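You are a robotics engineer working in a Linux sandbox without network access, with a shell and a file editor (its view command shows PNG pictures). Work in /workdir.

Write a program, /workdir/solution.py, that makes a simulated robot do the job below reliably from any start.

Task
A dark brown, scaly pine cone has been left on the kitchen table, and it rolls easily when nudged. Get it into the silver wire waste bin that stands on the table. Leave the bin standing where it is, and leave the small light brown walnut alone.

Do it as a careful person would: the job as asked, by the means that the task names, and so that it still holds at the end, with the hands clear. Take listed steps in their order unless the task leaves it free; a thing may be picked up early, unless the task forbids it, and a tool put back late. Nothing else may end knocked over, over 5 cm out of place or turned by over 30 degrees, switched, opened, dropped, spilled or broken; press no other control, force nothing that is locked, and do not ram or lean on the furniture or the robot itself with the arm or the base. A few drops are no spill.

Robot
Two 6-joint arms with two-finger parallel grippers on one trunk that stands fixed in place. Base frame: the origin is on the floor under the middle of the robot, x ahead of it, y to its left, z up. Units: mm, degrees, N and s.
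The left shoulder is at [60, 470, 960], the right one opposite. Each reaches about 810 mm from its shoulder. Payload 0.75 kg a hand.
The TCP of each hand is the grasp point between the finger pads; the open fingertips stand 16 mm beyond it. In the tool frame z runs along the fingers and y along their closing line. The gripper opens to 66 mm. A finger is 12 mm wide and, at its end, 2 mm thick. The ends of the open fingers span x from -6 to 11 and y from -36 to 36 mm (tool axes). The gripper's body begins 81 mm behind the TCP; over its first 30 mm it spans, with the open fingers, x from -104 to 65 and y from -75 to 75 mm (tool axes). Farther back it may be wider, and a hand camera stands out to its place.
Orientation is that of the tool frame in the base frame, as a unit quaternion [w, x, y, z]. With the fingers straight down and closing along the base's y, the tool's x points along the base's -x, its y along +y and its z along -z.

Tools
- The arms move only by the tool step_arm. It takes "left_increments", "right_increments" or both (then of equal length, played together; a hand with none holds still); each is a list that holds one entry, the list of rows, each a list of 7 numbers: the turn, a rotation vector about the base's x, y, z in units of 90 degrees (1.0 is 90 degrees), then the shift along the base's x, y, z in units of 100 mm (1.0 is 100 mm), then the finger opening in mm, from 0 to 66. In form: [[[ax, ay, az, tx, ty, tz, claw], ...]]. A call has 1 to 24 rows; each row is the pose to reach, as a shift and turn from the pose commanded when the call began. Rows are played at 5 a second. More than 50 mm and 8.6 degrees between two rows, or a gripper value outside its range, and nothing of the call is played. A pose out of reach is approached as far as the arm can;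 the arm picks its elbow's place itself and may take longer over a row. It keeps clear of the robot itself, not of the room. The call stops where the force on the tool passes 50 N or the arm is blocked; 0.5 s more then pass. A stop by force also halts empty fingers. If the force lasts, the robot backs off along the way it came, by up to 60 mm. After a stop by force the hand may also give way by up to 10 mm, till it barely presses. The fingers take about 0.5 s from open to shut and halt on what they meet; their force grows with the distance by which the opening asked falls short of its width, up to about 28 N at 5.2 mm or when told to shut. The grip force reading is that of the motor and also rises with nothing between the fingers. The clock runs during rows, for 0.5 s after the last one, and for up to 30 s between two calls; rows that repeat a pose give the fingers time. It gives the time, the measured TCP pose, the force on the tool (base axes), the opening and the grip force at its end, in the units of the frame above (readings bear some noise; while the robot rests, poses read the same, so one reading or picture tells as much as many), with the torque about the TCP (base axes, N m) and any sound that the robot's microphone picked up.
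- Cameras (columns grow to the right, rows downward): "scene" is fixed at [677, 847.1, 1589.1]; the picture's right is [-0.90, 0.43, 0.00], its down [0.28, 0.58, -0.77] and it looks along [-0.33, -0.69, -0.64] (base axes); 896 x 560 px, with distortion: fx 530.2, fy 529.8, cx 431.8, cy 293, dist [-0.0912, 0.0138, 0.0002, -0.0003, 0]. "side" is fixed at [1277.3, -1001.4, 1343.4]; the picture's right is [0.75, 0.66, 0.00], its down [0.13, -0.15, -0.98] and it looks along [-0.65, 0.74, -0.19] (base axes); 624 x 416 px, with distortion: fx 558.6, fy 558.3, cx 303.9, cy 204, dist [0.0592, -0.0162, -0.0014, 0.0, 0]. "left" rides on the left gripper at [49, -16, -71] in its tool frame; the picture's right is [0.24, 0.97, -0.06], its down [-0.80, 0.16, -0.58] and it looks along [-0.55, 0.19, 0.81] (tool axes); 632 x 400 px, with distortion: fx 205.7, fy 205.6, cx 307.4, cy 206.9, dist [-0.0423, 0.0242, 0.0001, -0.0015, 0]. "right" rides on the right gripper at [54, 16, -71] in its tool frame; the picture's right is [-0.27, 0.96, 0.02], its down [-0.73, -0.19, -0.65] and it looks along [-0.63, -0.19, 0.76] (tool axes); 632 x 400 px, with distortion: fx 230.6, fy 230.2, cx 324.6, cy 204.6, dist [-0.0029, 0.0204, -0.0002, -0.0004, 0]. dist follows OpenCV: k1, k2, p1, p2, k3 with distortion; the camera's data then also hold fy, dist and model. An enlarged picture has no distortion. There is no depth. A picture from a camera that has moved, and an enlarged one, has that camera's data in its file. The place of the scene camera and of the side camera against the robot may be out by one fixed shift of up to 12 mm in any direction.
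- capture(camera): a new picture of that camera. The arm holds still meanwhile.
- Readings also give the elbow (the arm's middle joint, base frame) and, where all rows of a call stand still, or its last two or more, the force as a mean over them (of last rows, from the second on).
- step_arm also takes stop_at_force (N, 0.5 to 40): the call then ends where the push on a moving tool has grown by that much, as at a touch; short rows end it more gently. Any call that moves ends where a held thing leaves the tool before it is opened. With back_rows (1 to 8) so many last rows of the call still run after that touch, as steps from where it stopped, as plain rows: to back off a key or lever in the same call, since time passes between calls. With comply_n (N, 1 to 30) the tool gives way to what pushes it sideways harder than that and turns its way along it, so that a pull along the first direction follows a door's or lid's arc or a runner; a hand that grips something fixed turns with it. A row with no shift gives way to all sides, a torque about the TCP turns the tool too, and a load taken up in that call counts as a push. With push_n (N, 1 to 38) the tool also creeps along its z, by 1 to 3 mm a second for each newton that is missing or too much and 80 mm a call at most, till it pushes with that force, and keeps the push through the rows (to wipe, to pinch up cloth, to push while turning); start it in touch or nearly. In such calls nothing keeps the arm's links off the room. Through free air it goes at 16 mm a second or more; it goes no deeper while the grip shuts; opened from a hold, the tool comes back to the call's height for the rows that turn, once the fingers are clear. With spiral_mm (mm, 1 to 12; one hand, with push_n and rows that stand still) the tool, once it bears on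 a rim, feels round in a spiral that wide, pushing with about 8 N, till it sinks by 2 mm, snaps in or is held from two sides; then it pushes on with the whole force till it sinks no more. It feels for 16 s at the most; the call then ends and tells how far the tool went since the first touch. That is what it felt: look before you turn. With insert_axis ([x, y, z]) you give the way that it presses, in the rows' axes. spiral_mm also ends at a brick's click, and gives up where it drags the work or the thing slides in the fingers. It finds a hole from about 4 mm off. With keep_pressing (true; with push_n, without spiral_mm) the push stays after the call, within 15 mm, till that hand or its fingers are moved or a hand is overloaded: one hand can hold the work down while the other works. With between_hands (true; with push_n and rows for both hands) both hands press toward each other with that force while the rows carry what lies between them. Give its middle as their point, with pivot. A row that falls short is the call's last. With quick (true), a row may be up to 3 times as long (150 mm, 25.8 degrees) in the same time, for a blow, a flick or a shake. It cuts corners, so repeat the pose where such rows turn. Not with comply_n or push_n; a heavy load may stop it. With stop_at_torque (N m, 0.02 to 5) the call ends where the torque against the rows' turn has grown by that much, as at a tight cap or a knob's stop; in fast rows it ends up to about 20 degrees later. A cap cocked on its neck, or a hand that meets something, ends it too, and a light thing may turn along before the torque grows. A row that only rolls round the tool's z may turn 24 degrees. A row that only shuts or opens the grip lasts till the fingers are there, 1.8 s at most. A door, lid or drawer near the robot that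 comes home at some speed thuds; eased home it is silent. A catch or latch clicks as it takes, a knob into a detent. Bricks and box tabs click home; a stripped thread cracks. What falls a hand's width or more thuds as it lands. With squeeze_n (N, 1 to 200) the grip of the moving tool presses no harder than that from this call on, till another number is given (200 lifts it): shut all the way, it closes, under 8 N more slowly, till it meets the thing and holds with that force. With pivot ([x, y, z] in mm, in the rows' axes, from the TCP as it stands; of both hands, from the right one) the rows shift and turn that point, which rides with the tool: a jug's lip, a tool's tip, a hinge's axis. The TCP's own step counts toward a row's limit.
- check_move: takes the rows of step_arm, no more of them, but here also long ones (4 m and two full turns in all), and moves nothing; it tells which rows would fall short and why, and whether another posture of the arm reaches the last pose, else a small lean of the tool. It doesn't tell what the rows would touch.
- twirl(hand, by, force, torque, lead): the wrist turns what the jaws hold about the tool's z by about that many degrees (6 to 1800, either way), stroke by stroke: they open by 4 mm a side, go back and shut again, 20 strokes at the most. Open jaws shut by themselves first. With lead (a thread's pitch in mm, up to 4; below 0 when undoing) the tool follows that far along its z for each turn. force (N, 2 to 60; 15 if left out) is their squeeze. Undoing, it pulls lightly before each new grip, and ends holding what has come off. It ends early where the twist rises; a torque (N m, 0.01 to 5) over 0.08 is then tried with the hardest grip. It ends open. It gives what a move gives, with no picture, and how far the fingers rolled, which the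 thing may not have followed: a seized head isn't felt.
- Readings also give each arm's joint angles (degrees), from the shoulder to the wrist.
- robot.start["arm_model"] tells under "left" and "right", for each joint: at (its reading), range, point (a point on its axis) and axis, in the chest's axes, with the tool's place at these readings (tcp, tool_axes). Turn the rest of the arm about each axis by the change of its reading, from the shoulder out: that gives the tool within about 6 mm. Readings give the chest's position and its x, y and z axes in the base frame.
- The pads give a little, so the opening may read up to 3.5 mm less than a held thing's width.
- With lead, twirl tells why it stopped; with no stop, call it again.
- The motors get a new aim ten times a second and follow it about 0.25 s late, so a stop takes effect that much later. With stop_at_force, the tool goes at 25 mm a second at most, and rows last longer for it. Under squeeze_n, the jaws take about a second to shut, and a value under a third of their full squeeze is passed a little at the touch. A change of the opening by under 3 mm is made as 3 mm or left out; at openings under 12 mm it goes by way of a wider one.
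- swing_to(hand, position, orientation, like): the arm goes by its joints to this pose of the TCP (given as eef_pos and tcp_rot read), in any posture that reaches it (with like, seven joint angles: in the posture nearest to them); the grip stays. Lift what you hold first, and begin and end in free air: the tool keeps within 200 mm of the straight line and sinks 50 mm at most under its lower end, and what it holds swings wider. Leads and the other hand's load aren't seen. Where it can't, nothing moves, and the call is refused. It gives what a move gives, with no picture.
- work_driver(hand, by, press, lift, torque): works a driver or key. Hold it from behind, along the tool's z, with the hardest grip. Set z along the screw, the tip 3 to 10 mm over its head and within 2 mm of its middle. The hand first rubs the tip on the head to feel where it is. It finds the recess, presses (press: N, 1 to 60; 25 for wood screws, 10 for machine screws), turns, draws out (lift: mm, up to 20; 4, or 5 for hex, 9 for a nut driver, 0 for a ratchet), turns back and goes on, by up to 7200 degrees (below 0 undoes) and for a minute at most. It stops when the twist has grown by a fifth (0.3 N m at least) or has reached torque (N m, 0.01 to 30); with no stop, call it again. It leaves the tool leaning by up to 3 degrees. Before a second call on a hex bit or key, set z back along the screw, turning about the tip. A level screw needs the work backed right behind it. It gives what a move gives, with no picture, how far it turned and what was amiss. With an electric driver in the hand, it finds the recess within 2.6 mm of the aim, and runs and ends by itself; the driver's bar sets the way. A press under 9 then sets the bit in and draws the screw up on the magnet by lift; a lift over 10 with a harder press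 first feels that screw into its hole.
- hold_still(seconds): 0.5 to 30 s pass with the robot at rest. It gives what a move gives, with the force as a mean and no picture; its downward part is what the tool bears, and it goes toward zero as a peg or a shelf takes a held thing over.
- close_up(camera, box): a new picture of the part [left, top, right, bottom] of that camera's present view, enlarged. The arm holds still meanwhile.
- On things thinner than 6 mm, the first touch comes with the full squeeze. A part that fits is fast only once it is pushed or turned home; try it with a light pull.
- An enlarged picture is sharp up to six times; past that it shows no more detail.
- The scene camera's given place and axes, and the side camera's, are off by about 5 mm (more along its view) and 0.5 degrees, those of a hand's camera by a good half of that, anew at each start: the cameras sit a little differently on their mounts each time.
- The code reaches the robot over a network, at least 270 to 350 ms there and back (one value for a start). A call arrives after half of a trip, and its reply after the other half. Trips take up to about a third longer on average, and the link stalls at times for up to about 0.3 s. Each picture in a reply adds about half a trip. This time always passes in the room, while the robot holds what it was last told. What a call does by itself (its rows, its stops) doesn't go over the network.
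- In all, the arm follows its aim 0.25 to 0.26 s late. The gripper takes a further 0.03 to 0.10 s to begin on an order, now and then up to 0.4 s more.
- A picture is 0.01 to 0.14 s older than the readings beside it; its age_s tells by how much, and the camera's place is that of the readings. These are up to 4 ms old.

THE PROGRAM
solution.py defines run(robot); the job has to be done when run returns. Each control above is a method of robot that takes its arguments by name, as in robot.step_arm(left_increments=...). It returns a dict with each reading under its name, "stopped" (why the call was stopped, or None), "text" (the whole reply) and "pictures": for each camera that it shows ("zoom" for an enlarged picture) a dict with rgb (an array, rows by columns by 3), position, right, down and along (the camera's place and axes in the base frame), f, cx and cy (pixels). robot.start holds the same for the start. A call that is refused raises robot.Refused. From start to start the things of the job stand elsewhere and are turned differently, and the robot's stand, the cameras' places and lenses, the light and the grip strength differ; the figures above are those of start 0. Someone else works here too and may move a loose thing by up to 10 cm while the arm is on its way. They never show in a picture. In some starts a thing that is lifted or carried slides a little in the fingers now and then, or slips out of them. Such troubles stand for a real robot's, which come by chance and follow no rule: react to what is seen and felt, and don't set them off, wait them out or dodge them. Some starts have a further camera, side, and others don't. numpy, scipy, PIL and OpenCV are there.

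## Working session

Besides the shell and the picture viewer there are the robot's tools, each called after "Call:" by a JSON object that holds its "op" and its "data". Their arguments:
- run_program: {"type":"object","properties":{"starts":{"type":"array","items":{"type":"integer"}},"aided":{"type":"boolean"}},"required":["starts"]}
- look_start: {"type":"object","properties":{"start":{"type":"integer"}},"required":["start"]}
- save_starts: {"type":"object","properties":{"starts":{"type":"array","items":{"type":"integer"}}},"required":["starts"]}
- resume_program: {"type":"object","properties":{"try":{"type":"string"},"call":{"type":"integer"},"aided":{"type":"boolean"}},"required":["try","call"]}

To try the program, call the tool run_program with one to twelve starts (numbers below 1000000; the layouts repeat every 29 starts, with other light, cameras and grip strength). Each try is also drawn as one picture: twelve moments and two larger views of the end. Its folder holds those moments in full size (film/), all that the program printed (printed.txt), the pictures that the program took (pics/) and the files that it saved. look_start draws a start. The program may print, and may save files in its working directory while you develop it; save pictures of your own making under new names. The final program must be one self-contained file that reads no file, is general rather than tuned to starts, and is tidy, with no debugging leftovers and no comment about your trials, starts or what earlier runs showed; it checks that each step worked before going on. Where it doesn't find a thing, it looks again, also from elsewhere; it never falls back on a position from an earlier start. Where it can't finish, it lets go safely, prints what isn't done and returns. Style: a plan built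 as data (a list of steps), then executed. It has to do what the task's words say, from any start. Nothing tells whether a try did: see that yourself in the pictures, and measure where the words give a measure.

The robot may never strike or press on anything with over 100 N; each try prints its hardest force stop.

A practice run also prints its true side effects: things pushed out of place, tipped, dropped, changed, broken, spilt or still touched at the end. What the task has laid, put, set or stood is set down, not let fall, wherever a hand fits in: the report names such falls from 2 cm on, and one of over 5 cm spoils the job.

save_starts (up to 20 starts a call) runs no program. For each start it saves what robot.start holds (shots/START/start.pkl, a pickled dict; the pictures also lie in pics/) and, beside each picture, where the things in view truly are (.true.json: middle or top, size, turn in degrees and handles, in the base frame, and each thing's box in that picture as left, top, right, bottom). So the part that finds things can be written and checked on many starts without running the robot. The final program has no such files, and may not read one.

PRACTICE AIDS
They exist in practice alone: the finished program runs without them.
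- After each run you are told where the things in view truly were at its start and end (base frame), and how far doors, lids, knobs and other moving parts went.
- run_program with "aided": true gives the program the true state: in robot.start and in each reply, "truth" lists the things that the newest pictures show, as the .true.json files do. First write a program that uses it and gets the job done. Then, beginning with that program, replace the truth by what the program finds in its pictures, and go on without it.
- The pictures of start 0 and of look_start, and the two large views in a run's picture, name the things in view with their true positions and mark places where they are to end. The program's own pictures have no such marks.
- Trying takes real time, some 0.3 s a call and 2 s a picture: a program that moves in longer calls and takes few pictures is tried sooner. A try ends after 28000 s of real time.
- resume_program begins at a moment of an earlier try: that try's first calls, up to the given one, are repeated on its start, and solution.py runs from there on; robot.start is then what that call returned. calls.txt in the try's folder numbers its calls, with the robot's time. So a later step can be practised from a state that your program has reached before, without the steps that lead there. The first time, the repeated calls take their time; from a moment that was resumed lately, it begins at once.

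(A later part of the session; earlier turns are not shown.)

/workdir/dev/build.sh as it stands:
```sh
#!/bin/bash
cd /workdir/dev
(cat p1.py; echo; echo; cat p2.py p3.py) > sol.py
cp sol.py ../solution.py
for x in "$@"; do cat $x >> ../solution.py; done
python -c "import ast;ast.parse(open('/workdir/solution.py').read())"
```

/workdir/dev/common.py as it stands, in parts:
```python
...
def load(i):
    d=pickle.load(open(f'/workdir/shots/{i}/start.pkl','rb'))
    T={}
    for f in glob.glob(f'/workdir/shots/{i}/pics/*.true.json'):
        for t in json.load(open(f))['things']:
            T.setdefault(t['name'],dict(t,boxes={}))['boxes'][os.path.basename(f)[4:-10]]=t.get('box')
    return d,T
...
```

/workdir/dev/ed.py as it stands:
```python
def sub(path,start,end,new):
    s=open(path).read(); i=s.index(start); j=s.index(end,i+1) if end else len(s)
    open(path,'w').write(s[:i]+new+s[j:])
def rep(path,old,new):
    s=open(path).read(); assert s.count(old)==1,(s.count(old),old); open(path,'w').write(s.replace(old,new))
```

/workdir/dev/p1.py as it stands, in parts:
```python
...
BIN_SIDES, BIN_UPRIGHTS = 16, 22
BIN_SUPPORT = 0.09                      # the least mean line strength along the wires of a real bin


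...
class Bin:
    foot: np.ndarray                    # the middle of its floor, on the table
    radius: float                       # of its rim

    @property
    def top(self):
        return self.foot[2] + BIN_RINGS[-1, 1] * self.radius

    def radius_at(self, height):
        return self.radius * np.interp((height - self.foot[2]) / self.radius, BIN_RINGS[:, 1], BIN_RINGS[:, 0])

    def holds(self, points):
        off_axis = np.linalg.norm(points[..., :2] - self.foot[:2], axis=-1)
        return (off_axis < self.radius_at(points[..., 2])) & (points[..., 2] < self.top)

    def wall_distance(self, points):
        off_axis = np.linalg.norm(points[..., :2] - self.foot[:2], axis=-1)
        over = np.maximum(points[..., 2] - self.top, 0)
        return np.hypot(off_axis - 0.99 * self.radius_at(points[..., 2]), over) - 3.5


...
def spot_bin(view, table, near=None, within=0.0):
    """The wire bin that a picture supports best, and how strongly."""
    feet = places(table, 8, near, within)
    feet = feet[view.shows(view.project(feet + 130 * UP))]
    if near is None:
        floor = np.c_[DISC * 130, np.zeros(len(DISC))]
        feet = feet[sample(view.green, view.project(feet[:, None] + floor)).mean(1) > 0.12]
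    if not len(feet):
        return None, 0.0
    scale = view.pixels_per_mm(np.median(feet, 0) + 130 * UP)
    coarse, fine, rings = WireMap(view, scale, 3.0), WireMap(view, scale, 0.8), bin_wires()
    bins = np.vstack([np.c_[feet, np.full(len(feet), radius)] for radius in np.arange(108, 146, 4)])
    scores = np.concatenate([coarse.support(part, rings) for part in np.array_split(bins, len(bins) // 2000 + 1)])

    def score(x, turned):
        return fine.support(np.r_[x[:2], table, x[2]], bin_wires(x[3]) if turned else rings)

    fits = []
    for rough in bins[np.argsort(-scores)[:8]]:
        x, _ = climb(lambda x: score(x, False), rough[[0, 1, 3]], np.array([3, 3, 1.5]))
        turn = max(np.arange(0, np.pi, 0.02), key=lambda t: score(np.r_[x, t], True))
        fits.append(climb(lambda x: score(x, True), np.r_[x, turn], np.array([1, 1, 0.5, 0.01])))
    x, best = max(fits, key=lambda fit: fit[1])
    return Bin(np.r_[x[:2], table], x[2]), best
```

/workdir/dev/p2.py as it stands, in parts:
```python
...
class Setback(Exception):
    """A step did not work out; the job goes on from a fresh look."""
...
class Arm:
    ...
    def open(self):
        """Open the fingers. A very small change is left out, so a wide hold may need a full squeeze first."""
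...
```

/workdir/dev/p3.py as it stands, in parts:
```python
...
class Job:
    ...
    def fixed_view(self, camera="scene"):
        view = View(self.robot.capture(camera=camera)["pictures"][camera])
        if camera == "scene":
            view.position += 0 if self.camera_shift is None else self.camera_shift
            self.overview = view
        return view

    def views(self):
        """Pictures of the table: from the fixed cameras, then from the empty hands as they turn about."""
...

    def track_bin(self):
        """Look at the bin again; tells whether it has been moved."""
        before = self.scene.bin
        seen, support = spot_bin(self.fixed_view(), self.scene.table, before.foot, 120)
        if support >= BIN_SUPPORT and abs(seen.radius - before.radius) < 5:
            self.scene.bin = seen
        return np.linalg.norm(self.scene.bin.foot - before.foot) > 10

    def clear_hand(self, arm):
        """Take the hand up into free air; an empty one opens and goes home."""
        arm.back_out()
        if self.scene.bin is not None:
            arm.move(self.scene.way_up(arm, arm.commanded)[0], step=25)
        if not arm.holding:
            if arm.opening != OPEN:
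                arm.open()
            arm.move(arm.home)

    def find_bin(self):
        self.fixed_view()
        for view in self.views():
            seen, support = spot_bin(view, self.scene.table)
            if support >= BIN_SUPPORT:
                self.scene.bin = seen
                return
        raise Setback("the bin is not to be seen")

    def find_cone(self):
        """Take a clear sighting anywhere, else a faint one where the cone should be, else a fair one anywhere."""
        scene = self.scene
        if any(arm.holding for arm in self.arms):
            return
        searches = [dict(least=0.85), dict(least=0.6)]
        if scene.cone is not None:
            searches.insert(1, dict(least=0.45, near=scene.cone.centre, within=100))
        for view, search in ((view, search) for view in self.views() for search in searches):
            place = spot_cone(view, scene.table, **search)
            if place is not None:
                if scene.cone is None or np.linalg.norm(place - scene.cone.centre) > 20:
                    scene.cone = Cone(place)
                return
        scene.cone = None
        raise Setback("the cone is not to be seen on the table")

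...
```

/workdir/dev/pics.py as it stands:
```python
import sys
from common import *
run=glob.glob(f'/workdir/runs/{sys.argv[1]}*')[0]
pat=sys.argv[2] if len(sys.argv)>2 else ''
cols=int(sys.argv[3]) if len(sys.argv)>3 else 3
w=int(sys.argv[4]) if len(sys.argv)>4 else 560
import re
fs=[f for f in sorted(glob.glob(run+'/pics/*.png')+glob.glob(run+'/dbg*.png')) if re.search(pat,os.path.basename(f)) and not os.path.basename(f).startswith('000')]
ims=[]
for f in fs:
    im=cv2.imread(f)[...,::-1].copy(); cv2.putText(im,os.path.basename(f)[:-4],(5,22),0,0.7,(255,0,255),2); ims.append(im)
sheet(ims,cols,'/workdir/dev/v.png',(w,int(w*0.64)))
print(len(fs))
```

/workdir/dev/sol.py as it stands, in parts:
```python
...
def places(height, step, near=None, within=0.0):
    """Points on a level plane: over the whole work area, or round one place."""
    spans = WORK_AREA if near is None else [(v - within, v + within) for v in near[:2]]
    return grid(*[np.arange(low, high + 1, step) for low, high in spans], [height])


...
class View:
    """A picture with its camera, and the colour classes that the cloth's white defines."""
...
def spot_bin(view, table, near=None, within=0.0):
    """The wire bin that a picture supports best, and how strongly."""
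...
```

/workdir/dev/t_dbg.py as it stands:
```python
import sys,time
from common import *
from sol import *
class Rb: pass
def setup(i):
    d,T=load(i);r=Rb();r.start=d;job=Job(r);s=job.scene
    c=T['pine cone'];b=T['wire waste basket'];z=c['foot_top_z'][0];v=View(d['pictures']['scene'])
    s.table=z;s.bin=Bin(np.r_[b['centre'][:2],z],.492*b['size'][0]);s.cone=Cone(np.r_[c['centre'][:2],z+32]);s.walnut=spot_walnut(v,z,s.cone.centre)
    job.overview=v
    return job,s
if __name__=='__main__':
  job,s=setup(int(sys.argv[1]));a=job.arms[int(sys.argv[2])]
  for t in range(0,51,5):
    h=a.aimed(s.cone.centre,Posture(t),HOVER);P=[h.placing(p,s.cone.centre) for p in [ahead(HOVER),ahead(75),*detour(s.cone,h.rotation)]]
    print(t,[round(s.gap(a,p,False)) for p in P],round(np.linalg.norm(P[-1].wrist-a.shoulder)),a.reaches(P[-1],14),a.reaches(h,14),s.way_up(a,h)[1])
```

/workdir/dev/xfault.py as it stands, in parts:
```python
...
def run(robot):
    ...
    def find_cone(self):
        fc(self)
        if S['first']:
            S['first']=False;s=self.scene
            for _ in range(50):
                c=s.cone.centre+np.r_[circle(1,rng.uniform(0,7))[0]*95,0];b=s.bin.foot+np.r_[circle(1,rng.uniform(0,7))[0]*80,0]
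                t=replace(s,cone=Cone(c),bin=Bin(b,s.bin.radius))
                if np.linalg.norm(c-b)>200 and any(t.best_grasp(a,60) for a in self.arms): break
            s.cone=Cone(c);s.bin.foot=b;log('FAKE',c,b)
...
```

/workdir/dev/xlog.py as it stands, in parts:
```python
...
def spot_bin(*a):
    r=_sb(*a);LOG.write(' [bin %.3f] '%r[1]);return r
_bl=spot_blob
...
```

```bash
cd /workdir/dev; grep "bin \|find_" ../runs/038_start5028/log.txt | cut -c1-200; python pics.py 038_start5028 'scene|side' 2 800
```

```text
 [bin 0.112] find_bin 5.1s [ 342.4 -857.5  750. ] R126.8 None None
 [blob25 0.98] find_cone 0.0s cone [ 624. -726.  782.] [0. 0. 1.] wal None None
 [blob13 0.95] find_walnut 0.0s cone [ 624. -726.  782.] [0. 0. 1.] wal [ 766.5 -591.   766. ] None
 [bin 0.097] track_bin 2.7s [ 340.8 -857.8  750. ] R126.3 False None
 [bin 0.076] track_bin 2.3s [ 340.8 -857.8  750. ] R126.3 False None
 [blob25 1.00]  [blob13 1.00]  m0.45 m0.51 m0.51 m0.80 m0.62 m0.59 m0.58 [bin 0.076] track_bin 2.5s [ 340.8 -857.8  750. ] R126.3 False None
 [blob25 1.00]  [blob13 1.00]  m0.37 m0.44 m0.53 m0.83 m0.97 m0.49 m0.43 [bin 0.085] track_bin 2.1s [ 340.8 -857.8  750. ] R126.3 False None
 [bin 0.109] track_bin 2.3s [ 358.5 -859.7  759.4] R125.4 True [ 10. -12.   0.]
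 [bin 0.109] track_bin 2.5s [ 358.8 -859.5  759.4] R125.4 False [ 10. -12.   0.]
carry_to_bin 5.5s right t=76 [ 398.7 -915.9 1140.9] miss [  9.1  -1.9 -19.3] w 62.8 
lower_into_bin 0.3s right t=84 [ 393.5 -908.5 1065.5] miss [ 0.1 -2.   2.1] w 62.8 
 [bin 0.119] find_bin 6.0s [ 361.7 -858.5  759.4] R125.7 None [ 10. -12.   0.]
 [blob25 0.47]  [blob25 0.46] find_cone 0.0s cone [ 358.8 -859.5  791.4] [0. 0. 1.] wal [ 802.4 -571.5  766. ] Posture(tilt=25, yaw=0, roll=0, side=1)
 [blob13 0.95] find_walnut 0.0s cone [ 358.8 -859.5  791.4] [0. 0. 1.] wal [ 778.8 -594.5  775.4] Posture(tilt=25, yaw=0, roll=0, side=1)
8
```

View /workdir/dev/v.png

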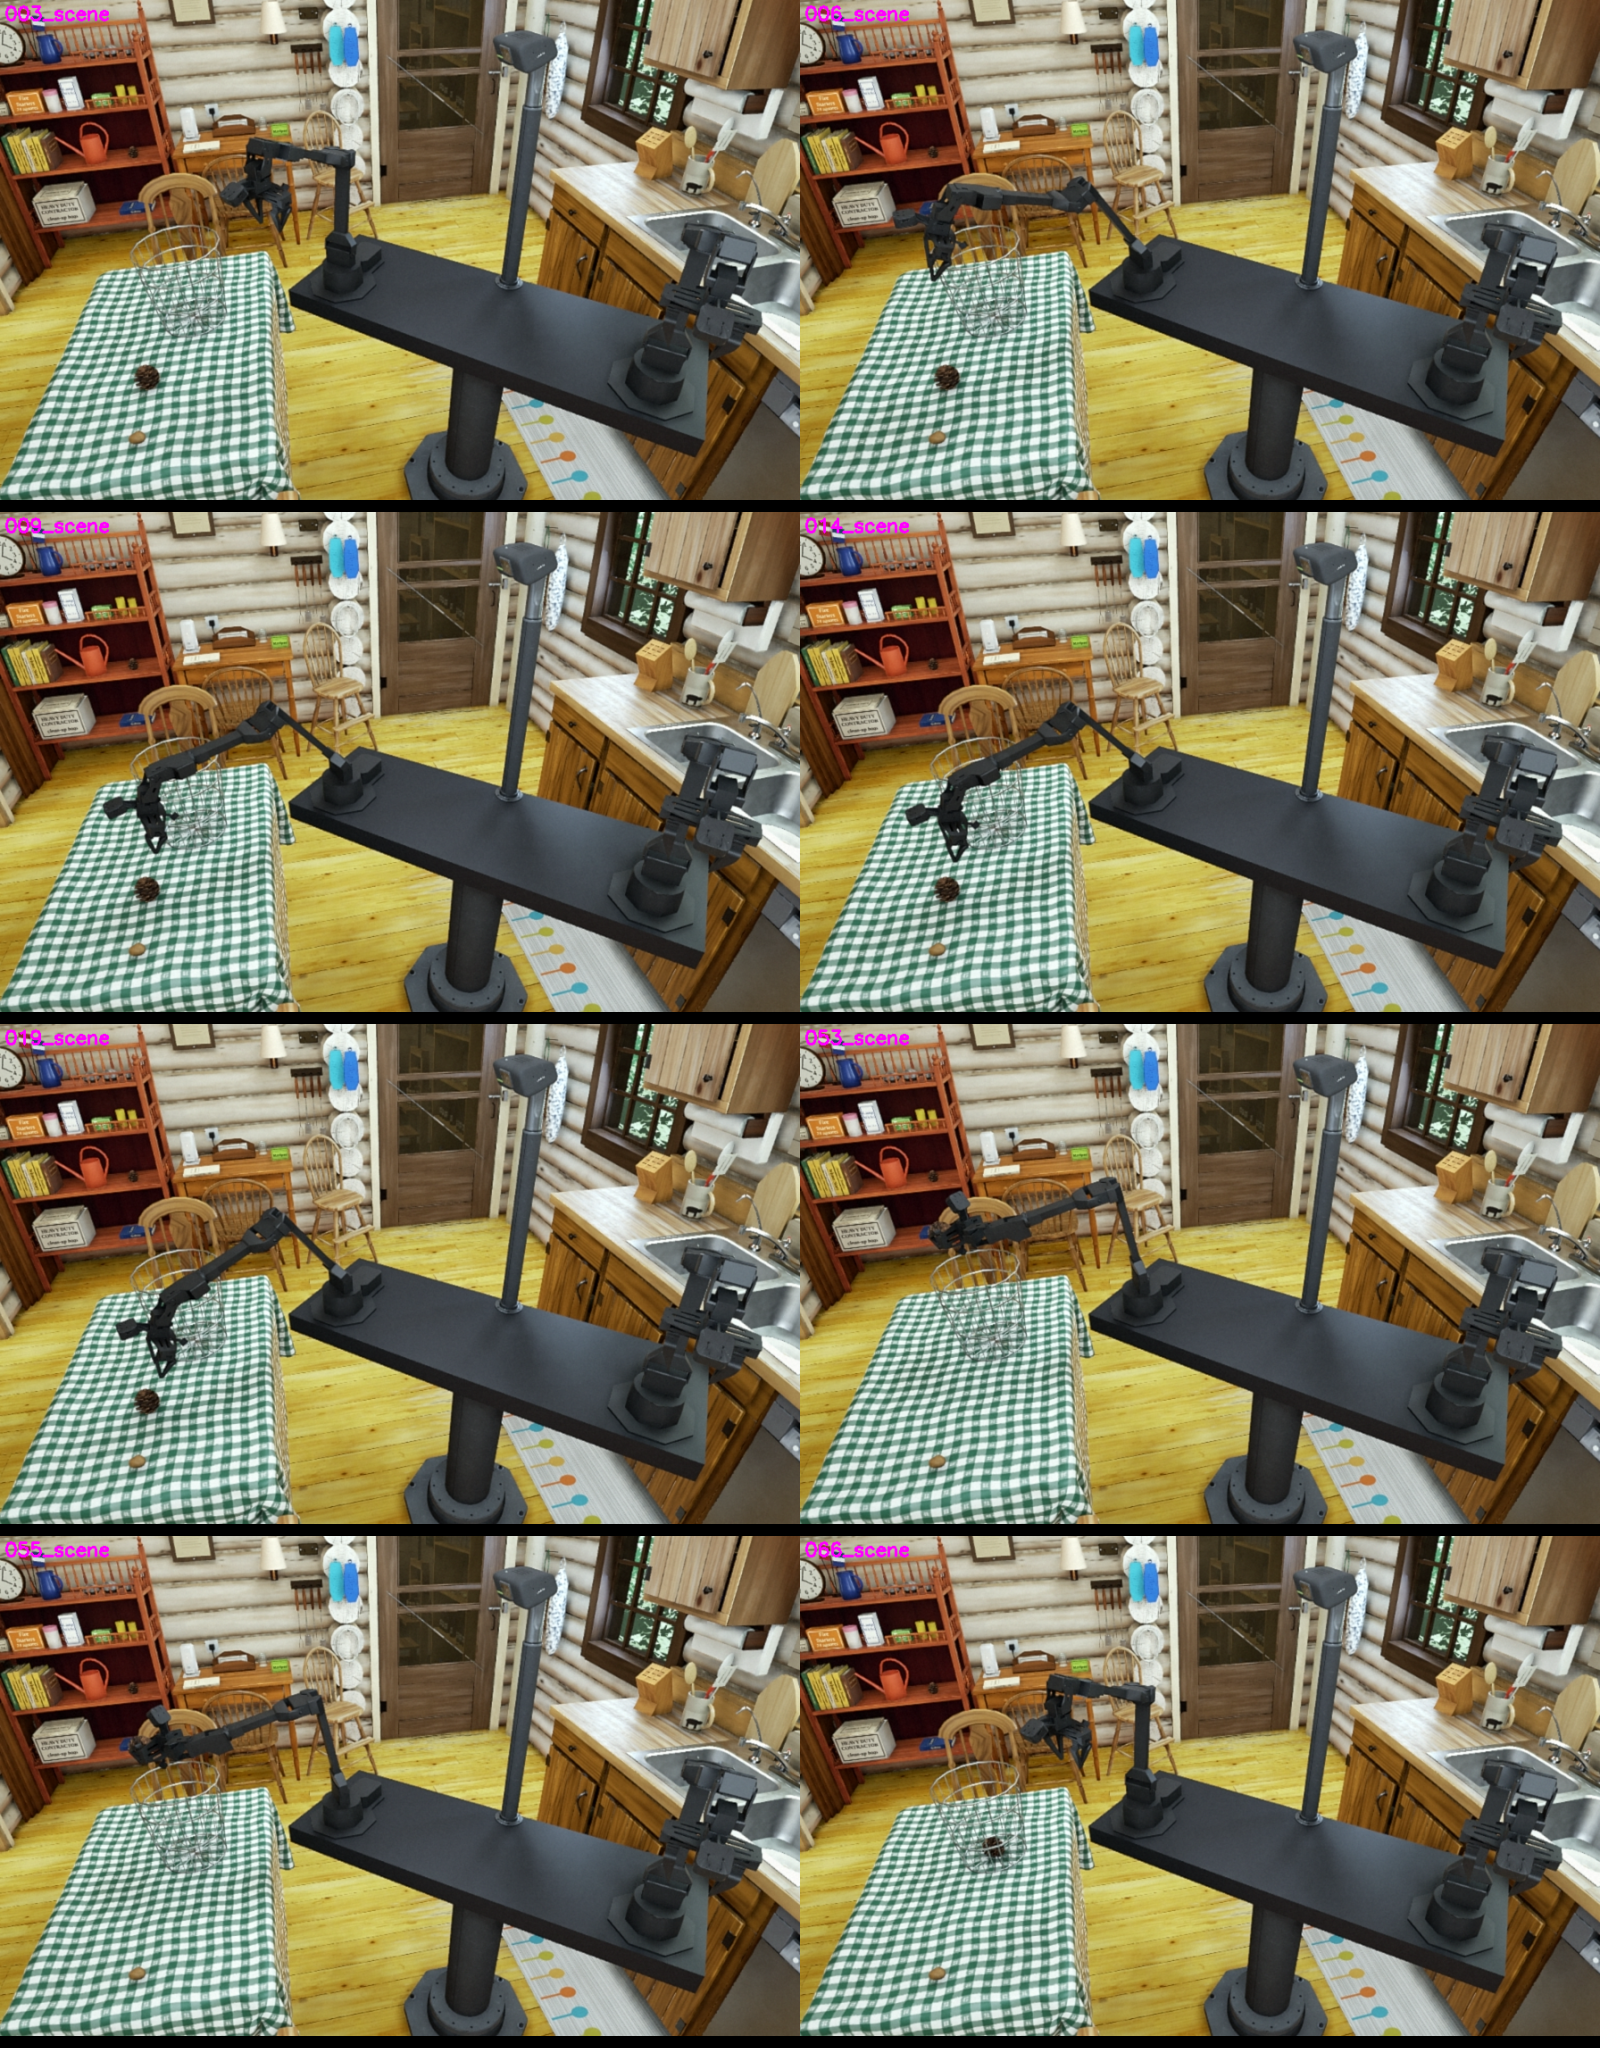

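```bash
cd /workdir/dev; cat > t_false.py <<'E'
import sys,time
from common import *
import sol
from sol import *
from multiprocessing import Pool
def one(i):
    d,T=load(i);b=T['wire waste basket'];o=[i]
    for cam in ('scene','side'):
        if cam not in d['pictures']: continue
        v=View(d['pictures'][cam])
        sol.places=places
        B,sb=spot_bin(v,750.)
        sol.places=lambda *a:(lambda P:P[np.linalg.norm((P-b['centre'])[:,:2],axis=1)>60])(places(*a))
        F,sf=spot_bin(v,750.)
        sol.places=places
        o+=[cam,'%.3f e%d'%(sb,np.linalg.norm((B.foot-b['centre'])[:2])) if B else '-','false %.3f e%d'%(sf,np.linalg.norm((F.foot-b['centre'])[:2])) if F else '-']
    return o
with Pool(2) as p:
    for o in p.imap(one,[11,5028,5057]+list(range(5000,5027))): print(*o,flush=True)
E
OMP_NUM_THREADS=1 python t_false.py
```

```text
11 scene 0.167 e4 false 0.083 e110 side 0.192 e26 false 0.100 e128
5028 scene 0.111 e30 false 0.068 e62 side 0.157 e11 false 0.049 e224
5057 scene 0.206 e19 false 0.111 e95 side 0.124 e19 false 0.059 e296
5000 scene 0.240 e11 false 0.139 e62 side 0.222 e23 false 0.100 e103
5001 scene 0.274 e6 false 0.086 e81 side 0.183 e8 false 0.108 e250
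5002 scene 0.205 e11 false 0.109 e78 side 0.188 e23 false 0.116 e119
5003 scene 0.207 e12 false 0.125 e70 side 0.188 e14 false 0.118 e98
5004 scene 0.210 e10 false 0.073 e164 side 0.157 e9 false 0.071 e650
5005 scene 0.229 e4 false 0.084 e64 side 0.155 e8 false 0.088 e203
5006 scene 0.201 e17 false 0.079 e316 side 0.153 e21 false 0.076 e598
5007 scene 0.223 e9 false 0.083 e95 side 0.202 e11 false 0.117 e242
5008 scene 0.185 e4 false 0.094 e197 side 0.156 e5 false 0.077 e409
5009 scene 0.221 e24 false 0.086 e137 side 0.198 e11 false 0.112 e217
5010 scene 0.203 e11 false 0.105 e93 side 0.254 e15 false 0.076 e621
5011 scene 0.233 e17 false 0.115 e75 side 0.188 e29 false 0.114 e285
5012 scene 0.233 e12 false 0.077 e92 side 0.222 e2 false 0.086 e447
5013 scene 0.224 e5 false 0.075 e92 side 0.180 e17 false 0.106 e224
5014 scene 0.245 e2 false 0.087 e92 side 0.236 e7 false 0.070 e349
5015 scene 0.223 e21 false 0.085 e69 side 0.180 e18 false 0.177 e18
5016 scene 0.199 e15 false 0.094 e74 side 0.097 e188 false 0.097 e188
5017 scene 0.213 e10 false 0.070 e67 side 0.187 e5 false 0.045 e603
5018 scene 0.177 e8 false 0.078 e75 side 0.189 e15 false 0.120 e100
5019 scene 0.249 e14 false 0.090 e66 side 0.234 e22 false 0.101 e127
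5020 scene 0.222 e11 false 0.137 e58 side 0.105 e496 false 0.105 e496
5021 scene 0.221 e6 false 0.082 e88 side 0.229 e7 false 0.055 e410
5022 scene 0.221 e13 false 0.130 e75 side 0.182 e16 false 0.086 e191
5023 scene 0.230 e9 false 0.081 e82 side 0.230 e5 false 0.047 e710
5024 scene 0.257 e4 false 0.099 e68 side 0.202 e2 false 0.084 e289
5025 scene 0.246 e7 false 0.094 e89 side 0.180 e17 false 0.114 e126
5026 scene 0.198 e7 false 0.079 e394 side 0.260 e14 false 0.122 e280
```

```bash
cd /workdir/dev; sed -e "s/('scene','side')/('left','right')/" -e "s/\[11,5028,5057\]+list(range(5000,5027))/range(5000,5020)/" t_false.py > t_false2.py; OMP_NUM_THREADS=1 python t_false2.py; python - <<'E'
import glob
print(sum(bool(glob.glob(d+'/pics/000_side.png')) for d in glob.glob('/workdir/runs/0*')),len(glob.glob('/workdir/runs/0*')))
import pickle,numpy as np
R=pickle.load(open('all.pkl','rb'));print(np.sort([r[6] for r in R]).round(3)[:12])
E
```

```text
5000 left 0.090 e746 false 0.090 e746 right 0.086 e12 false 0.057 e285
5001 left 0.149 e6 false 0.060 e147 right 0.043 e707 false 0.043 e707
5002 left 0.112 e29 false 0.092 e62 right 0.061 e19 false 0.047 e124
5003 left 0.071 e34 false 0.059 e65 right 0.070 e734 false 0.070 e734
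5004 left 0.195 e22 false 0.087 e61 right 0.061 e633 false 0.061 e633
5005 left 0.075 e16 false 0.046 e321 right 0.040 e597 false 0.040 e597
5006 left 0.183 e12 false 0.080 e94 right 0.072 e624 false 0.072 e624
5007 left 0.077 e33 false 0.063 e174 right 0.045 e245 false 0.045 e245
5008 left 0.049 e144 false 0.049 e144 right 0.061 e572 false 0.061 e572
5009 left 0.132 e18 false 0.077 e104 right 0.047 e511 false 0.047 e511
5010 left 0.075 e25 false 0.061 e614 right 0.091 e19 false 0.053 e447
5011 left 0.193 e11 false 0.078 e69 right 0.044 e616 false 0.044 e616
5012 left 0.076 e31 false 0.044 e112 right 0.050 e244 false 0.049 e243
5013 left 0.059 e65 false 0.059 e233 right 0.036 e232 false 0.036 e232
5014 left 0.131 e13 false 0.055 e99 right 0.065 e477 false 0.065 e477
5015 left 0.034 e369 false 0.034 e369 right 0.072 e637 false 0.072 e637
5016 left 0.109 e40 false 0.086 e89 right 0.048 e620 false 0.048 e620
5017 left 0.115 e46 false 0.111 e54 right 0.049 e701 false 0.049 e701
5018 left 0.058 e54 false 0.057 e54 right 0.058 e612 false 0.058 e612
5019 left 0.046 e13 false 0.037 e651 right 0.059 e80 false 0.059 e80
154 159
[0.111 0.146 0.177 0.177 0.178 0.181 0.182 0.185 0.186 0.188 0.192 0.192]
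```

```bash
cd /workdir/dev; python - <<'E'
from ed import *
rep('p1.py','''BIN_SUPPORT = 0.09                      # the least mean line strength along the wires of a real bin
''','''CLEAR_SUPPORT = 0.15                    # more than the cloth's pattern or a chair's spindles give
''')
rep('p1.py','''    radius: float                       # of its rim
''','''    radius: float                       # of its rim
    support: float                      # the mean line strength along its wires in a picture
''')
rep('p1.py','"""The wire bin that a picture supports best, and how strongly."""','"""The wire bin that a picture supports best, or None."""')
rep('p1.py','''    if not len(feet):
        return None, 0.0
''','''    if not len(feet):
        return None
''')
rep('p1.py','return Bin(np.r_[x[:2], table], x[2]), best','return Bin(np.r_[x[:2], table], x[2], best)')
sub('p3.py','    def track_bin','    def clear_hand','''    def track_bin(self):
        """Look at the bin again, unless the arm hides too much of it; tells whether it has been moved."""
        before = self.scene.bin
        seen = spot_bin(self.fixed_view(), self.scene.table, before.foot, 120)
        if seen is not None and seen.support > 0.6 * before.support and abs(seen.radius - before.radius) < 5:
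            self.scene.bin = replace(seen, support=max(seen.support, before.support))
        return np.linalg.norm(self.scene.bin.foot - before.foot) > 10

''')
sub('p3.py','    def find_bin','    def find_cone','''    def find_bin(self):
        """Take a clear sighting, or a faint one that another picture bears out."""
        self.fixed_view()
        faint = []
        for seen in filter(None, (spot_bin(view, self.scene.table) for view in self.views())):
            borne_out = [earlier for earlier in faint if np.linalg.norm(earlier.foot - seen.foot) < 40]
            if borne_out or seen.support >= CLEAR_SUPPORT:
                self.scene.bin = max(borne_out + [seen], key=lambda sighting: sighting.support)
                return
            faint.append(seen)
        raise Setback("the bin is not to be seen")

''')
rep('xlog.py',"LOG.write(' [bin %.3f] '%r[1])","LOG.write(' [bin %.3f] '%(r.support if r else 0))")
rep('xfault.py',"Bin(b,s.bin.radius)","Bin(b,s.bin.radius,0)")
rep('t_dbg.py',".492*b['size'][0])",".492*b['size'][0],.2)")
E
```

```text
(no output)
```

```bash
cd /workdir/dev; python - <<'E'
from ed import *
rep('p3.py','max(borne_out + [seen], key=lambda sighting: sighting.support)','borne_out[0] if borne_out else seen')
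E
./build.sh xlog.py
```

```text
(no output)
```

Call:
{"op": "run_program", "data": {"starts": [5028], "aided": true}}

```text
start 5028: the program ran to its end; ended at 106 s after 51 calls; force stops 0; side effects: none; picture: runs/039_start5028/film.png
truly, at the start (base frame, mm): pine cone middle [644.0, -722.0, 796.0], turned 79.0 degrees; wire waste basket middle [370.0, -845.0, 897.0], turned 114.0 degrees
truly, at the end (base frame, mm): pine cone middle [387.0, -883.0, 801.0], turned 57.0 degrees; wire waste basket middle [370.0, -845.0, 897.0], turned 114.0 degrees
Done: the pine cone lies in the bin.
```

```bash
cd /workdir/dev; grep "bin \|find_" ../runs/039_start5028/log.txt | cut -c1-200; ./build.sh xlog.py xfault.py
```

```text
 [bin 0.112]  [bin 0.151] find_bin 9.1s [ 342.4 -857.5  750. ] R126.7 None None
 [blob25 0.98] find_cone 0.0s cone [ 624. -726.  782.] [0. 0. 1.] wal None None
 [blob13 0.95] find_walnut 0.0s cone [ 624. -726.  782.] [0. 0. 1.] wal [ 766.5 -591.   766. ] None
 [bin 0.098] track_bin 2.4s [ 340.7 -857.5  750. ] R126.4 False None
 [bin 0.078] track_bin 2.5s [ 342.4 -859.7  750. ] R126.5 False None
 [blob25 1.00]  [blob13 1.00]  m0.40 m0.43 m0.47 m0.80 m0.87 m0.52 m0.52 [bin 0.079] track_bin 2.4s [ 341.6 -860.2  750. ] R126.5 False None
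 [blob25 1.00]  [blob13 1.00]  m0.38 m0.45 m0.54 m0.85 m0.57 m0.55 m0.47 [bin 0.087] track_bin 2.4s [ 346.7 -852.7  750. ] R128.0 False None
 [bin 0.113] track_bin 2.9s [ 360.1 -858.2  760.5] R125.3 False [ 10. -12.   0.]
carry_to_bin 3.0s right t=76 [ 391.8 -912.1 1118.9] miss [  6.5  -0.4 -20.4] w 60.5 
lower_into_bin 0.1s right t=84 [ 379.8 -890.4  955.3] miss [-0.8 -4.1  2. ] w 60.5 
 [bin 0.114]  [bin 0.143] find_bin 9.7s [ 363.7 -854.3  760.5] R126.3 None [ 10. -12.   0.]
 [blob25 0.60]  [blob25 0.60] find_cone 0.0s cone [ 364.5 -903.   792.5] [0. 0. 1.] wal [ 802.4 -571.5  766. ] Posture(tilt=25, yaw=0, roll=0, side=1)
 [blob13 0.99] find_walnut 0.0s cone [ 364.5 -903.   792.5] [0. 0. 1.] wal [ 779.5 -593.   776.5] Posture(tilt=25, yaw=0, roll=0, side=1)
```

```bash
cd /workdir/dev; cat build.sh; wc -l p?.py x*.py; cat xfault.py; awk 'length>120' p?.py
```

```text
#!/bin/bash
cd /workdir/dev
(cat p1.py; echo; echo; cat p2.py p3.py) > sol.py
cp sol.py ../solution.py
for x in "$@"; do cat $x >> ../solution.py; done
python -c "import ast;ast.parse(open('/workdir/solution.py').read())"
  428 p1.py
  241 p2.py
  492 p3.py
   50 x1.py
   30 xfault.py
   61 xlog.py
   17 xplay.py
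   17 xstick.py
   25 xzoom.py
 1361 total

_run=run
def run(robot):
    rng=np.random.default_rng(int(abs(sum(robot.start['pictures']['scene']['position']))*10))
    S=dict(first=True,drop=int(rng.integers(1,4)))
    fc=Job.find_cone
    def find_cone(self):
        fc(self)
        if S['first']:
            S['first']=False;s=self.scene
            for _ in range(50):
                c=s.cone.centre+np.r_[circle(1,rng.uniform(0,7))[0]*95,0];b=s.bin.foot+np.r_[circle(1,rng.uniform(0,7))[0]*80,0]
                t=replace(s,cone=Cone(c),bin=Bin(b,s.bin.radius,0))
                if np.linalg.norm(c-b)>200 and any(t.best_grasp(a,60) for a in self.arms): break
            s.cone=Cone(c);s.bin.foot=b;log('FAKE',c,b)
    Job.find_cone=find_cone
    mv=Arm.move
    def move(self,*g,**k):
        if self.holding:
            S['drop']-=1
            if S['drop']==0:
                if len(g)>1:
                    g=(self.between(self.commanded,g[-1],np.array([0.4]))[0],)
                mv(self,*g,**k)
                for o in (66,0): robot.step_arm(**{self.side+'_increments':[[[0]*6+[o]]*2]})
                log('!! DROP',self.pose.position)
                return mv(self,self.commanded.shifted(UP))
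        return mv(self,*g,**k)
    Arm.move=move
    _run(robot)
```

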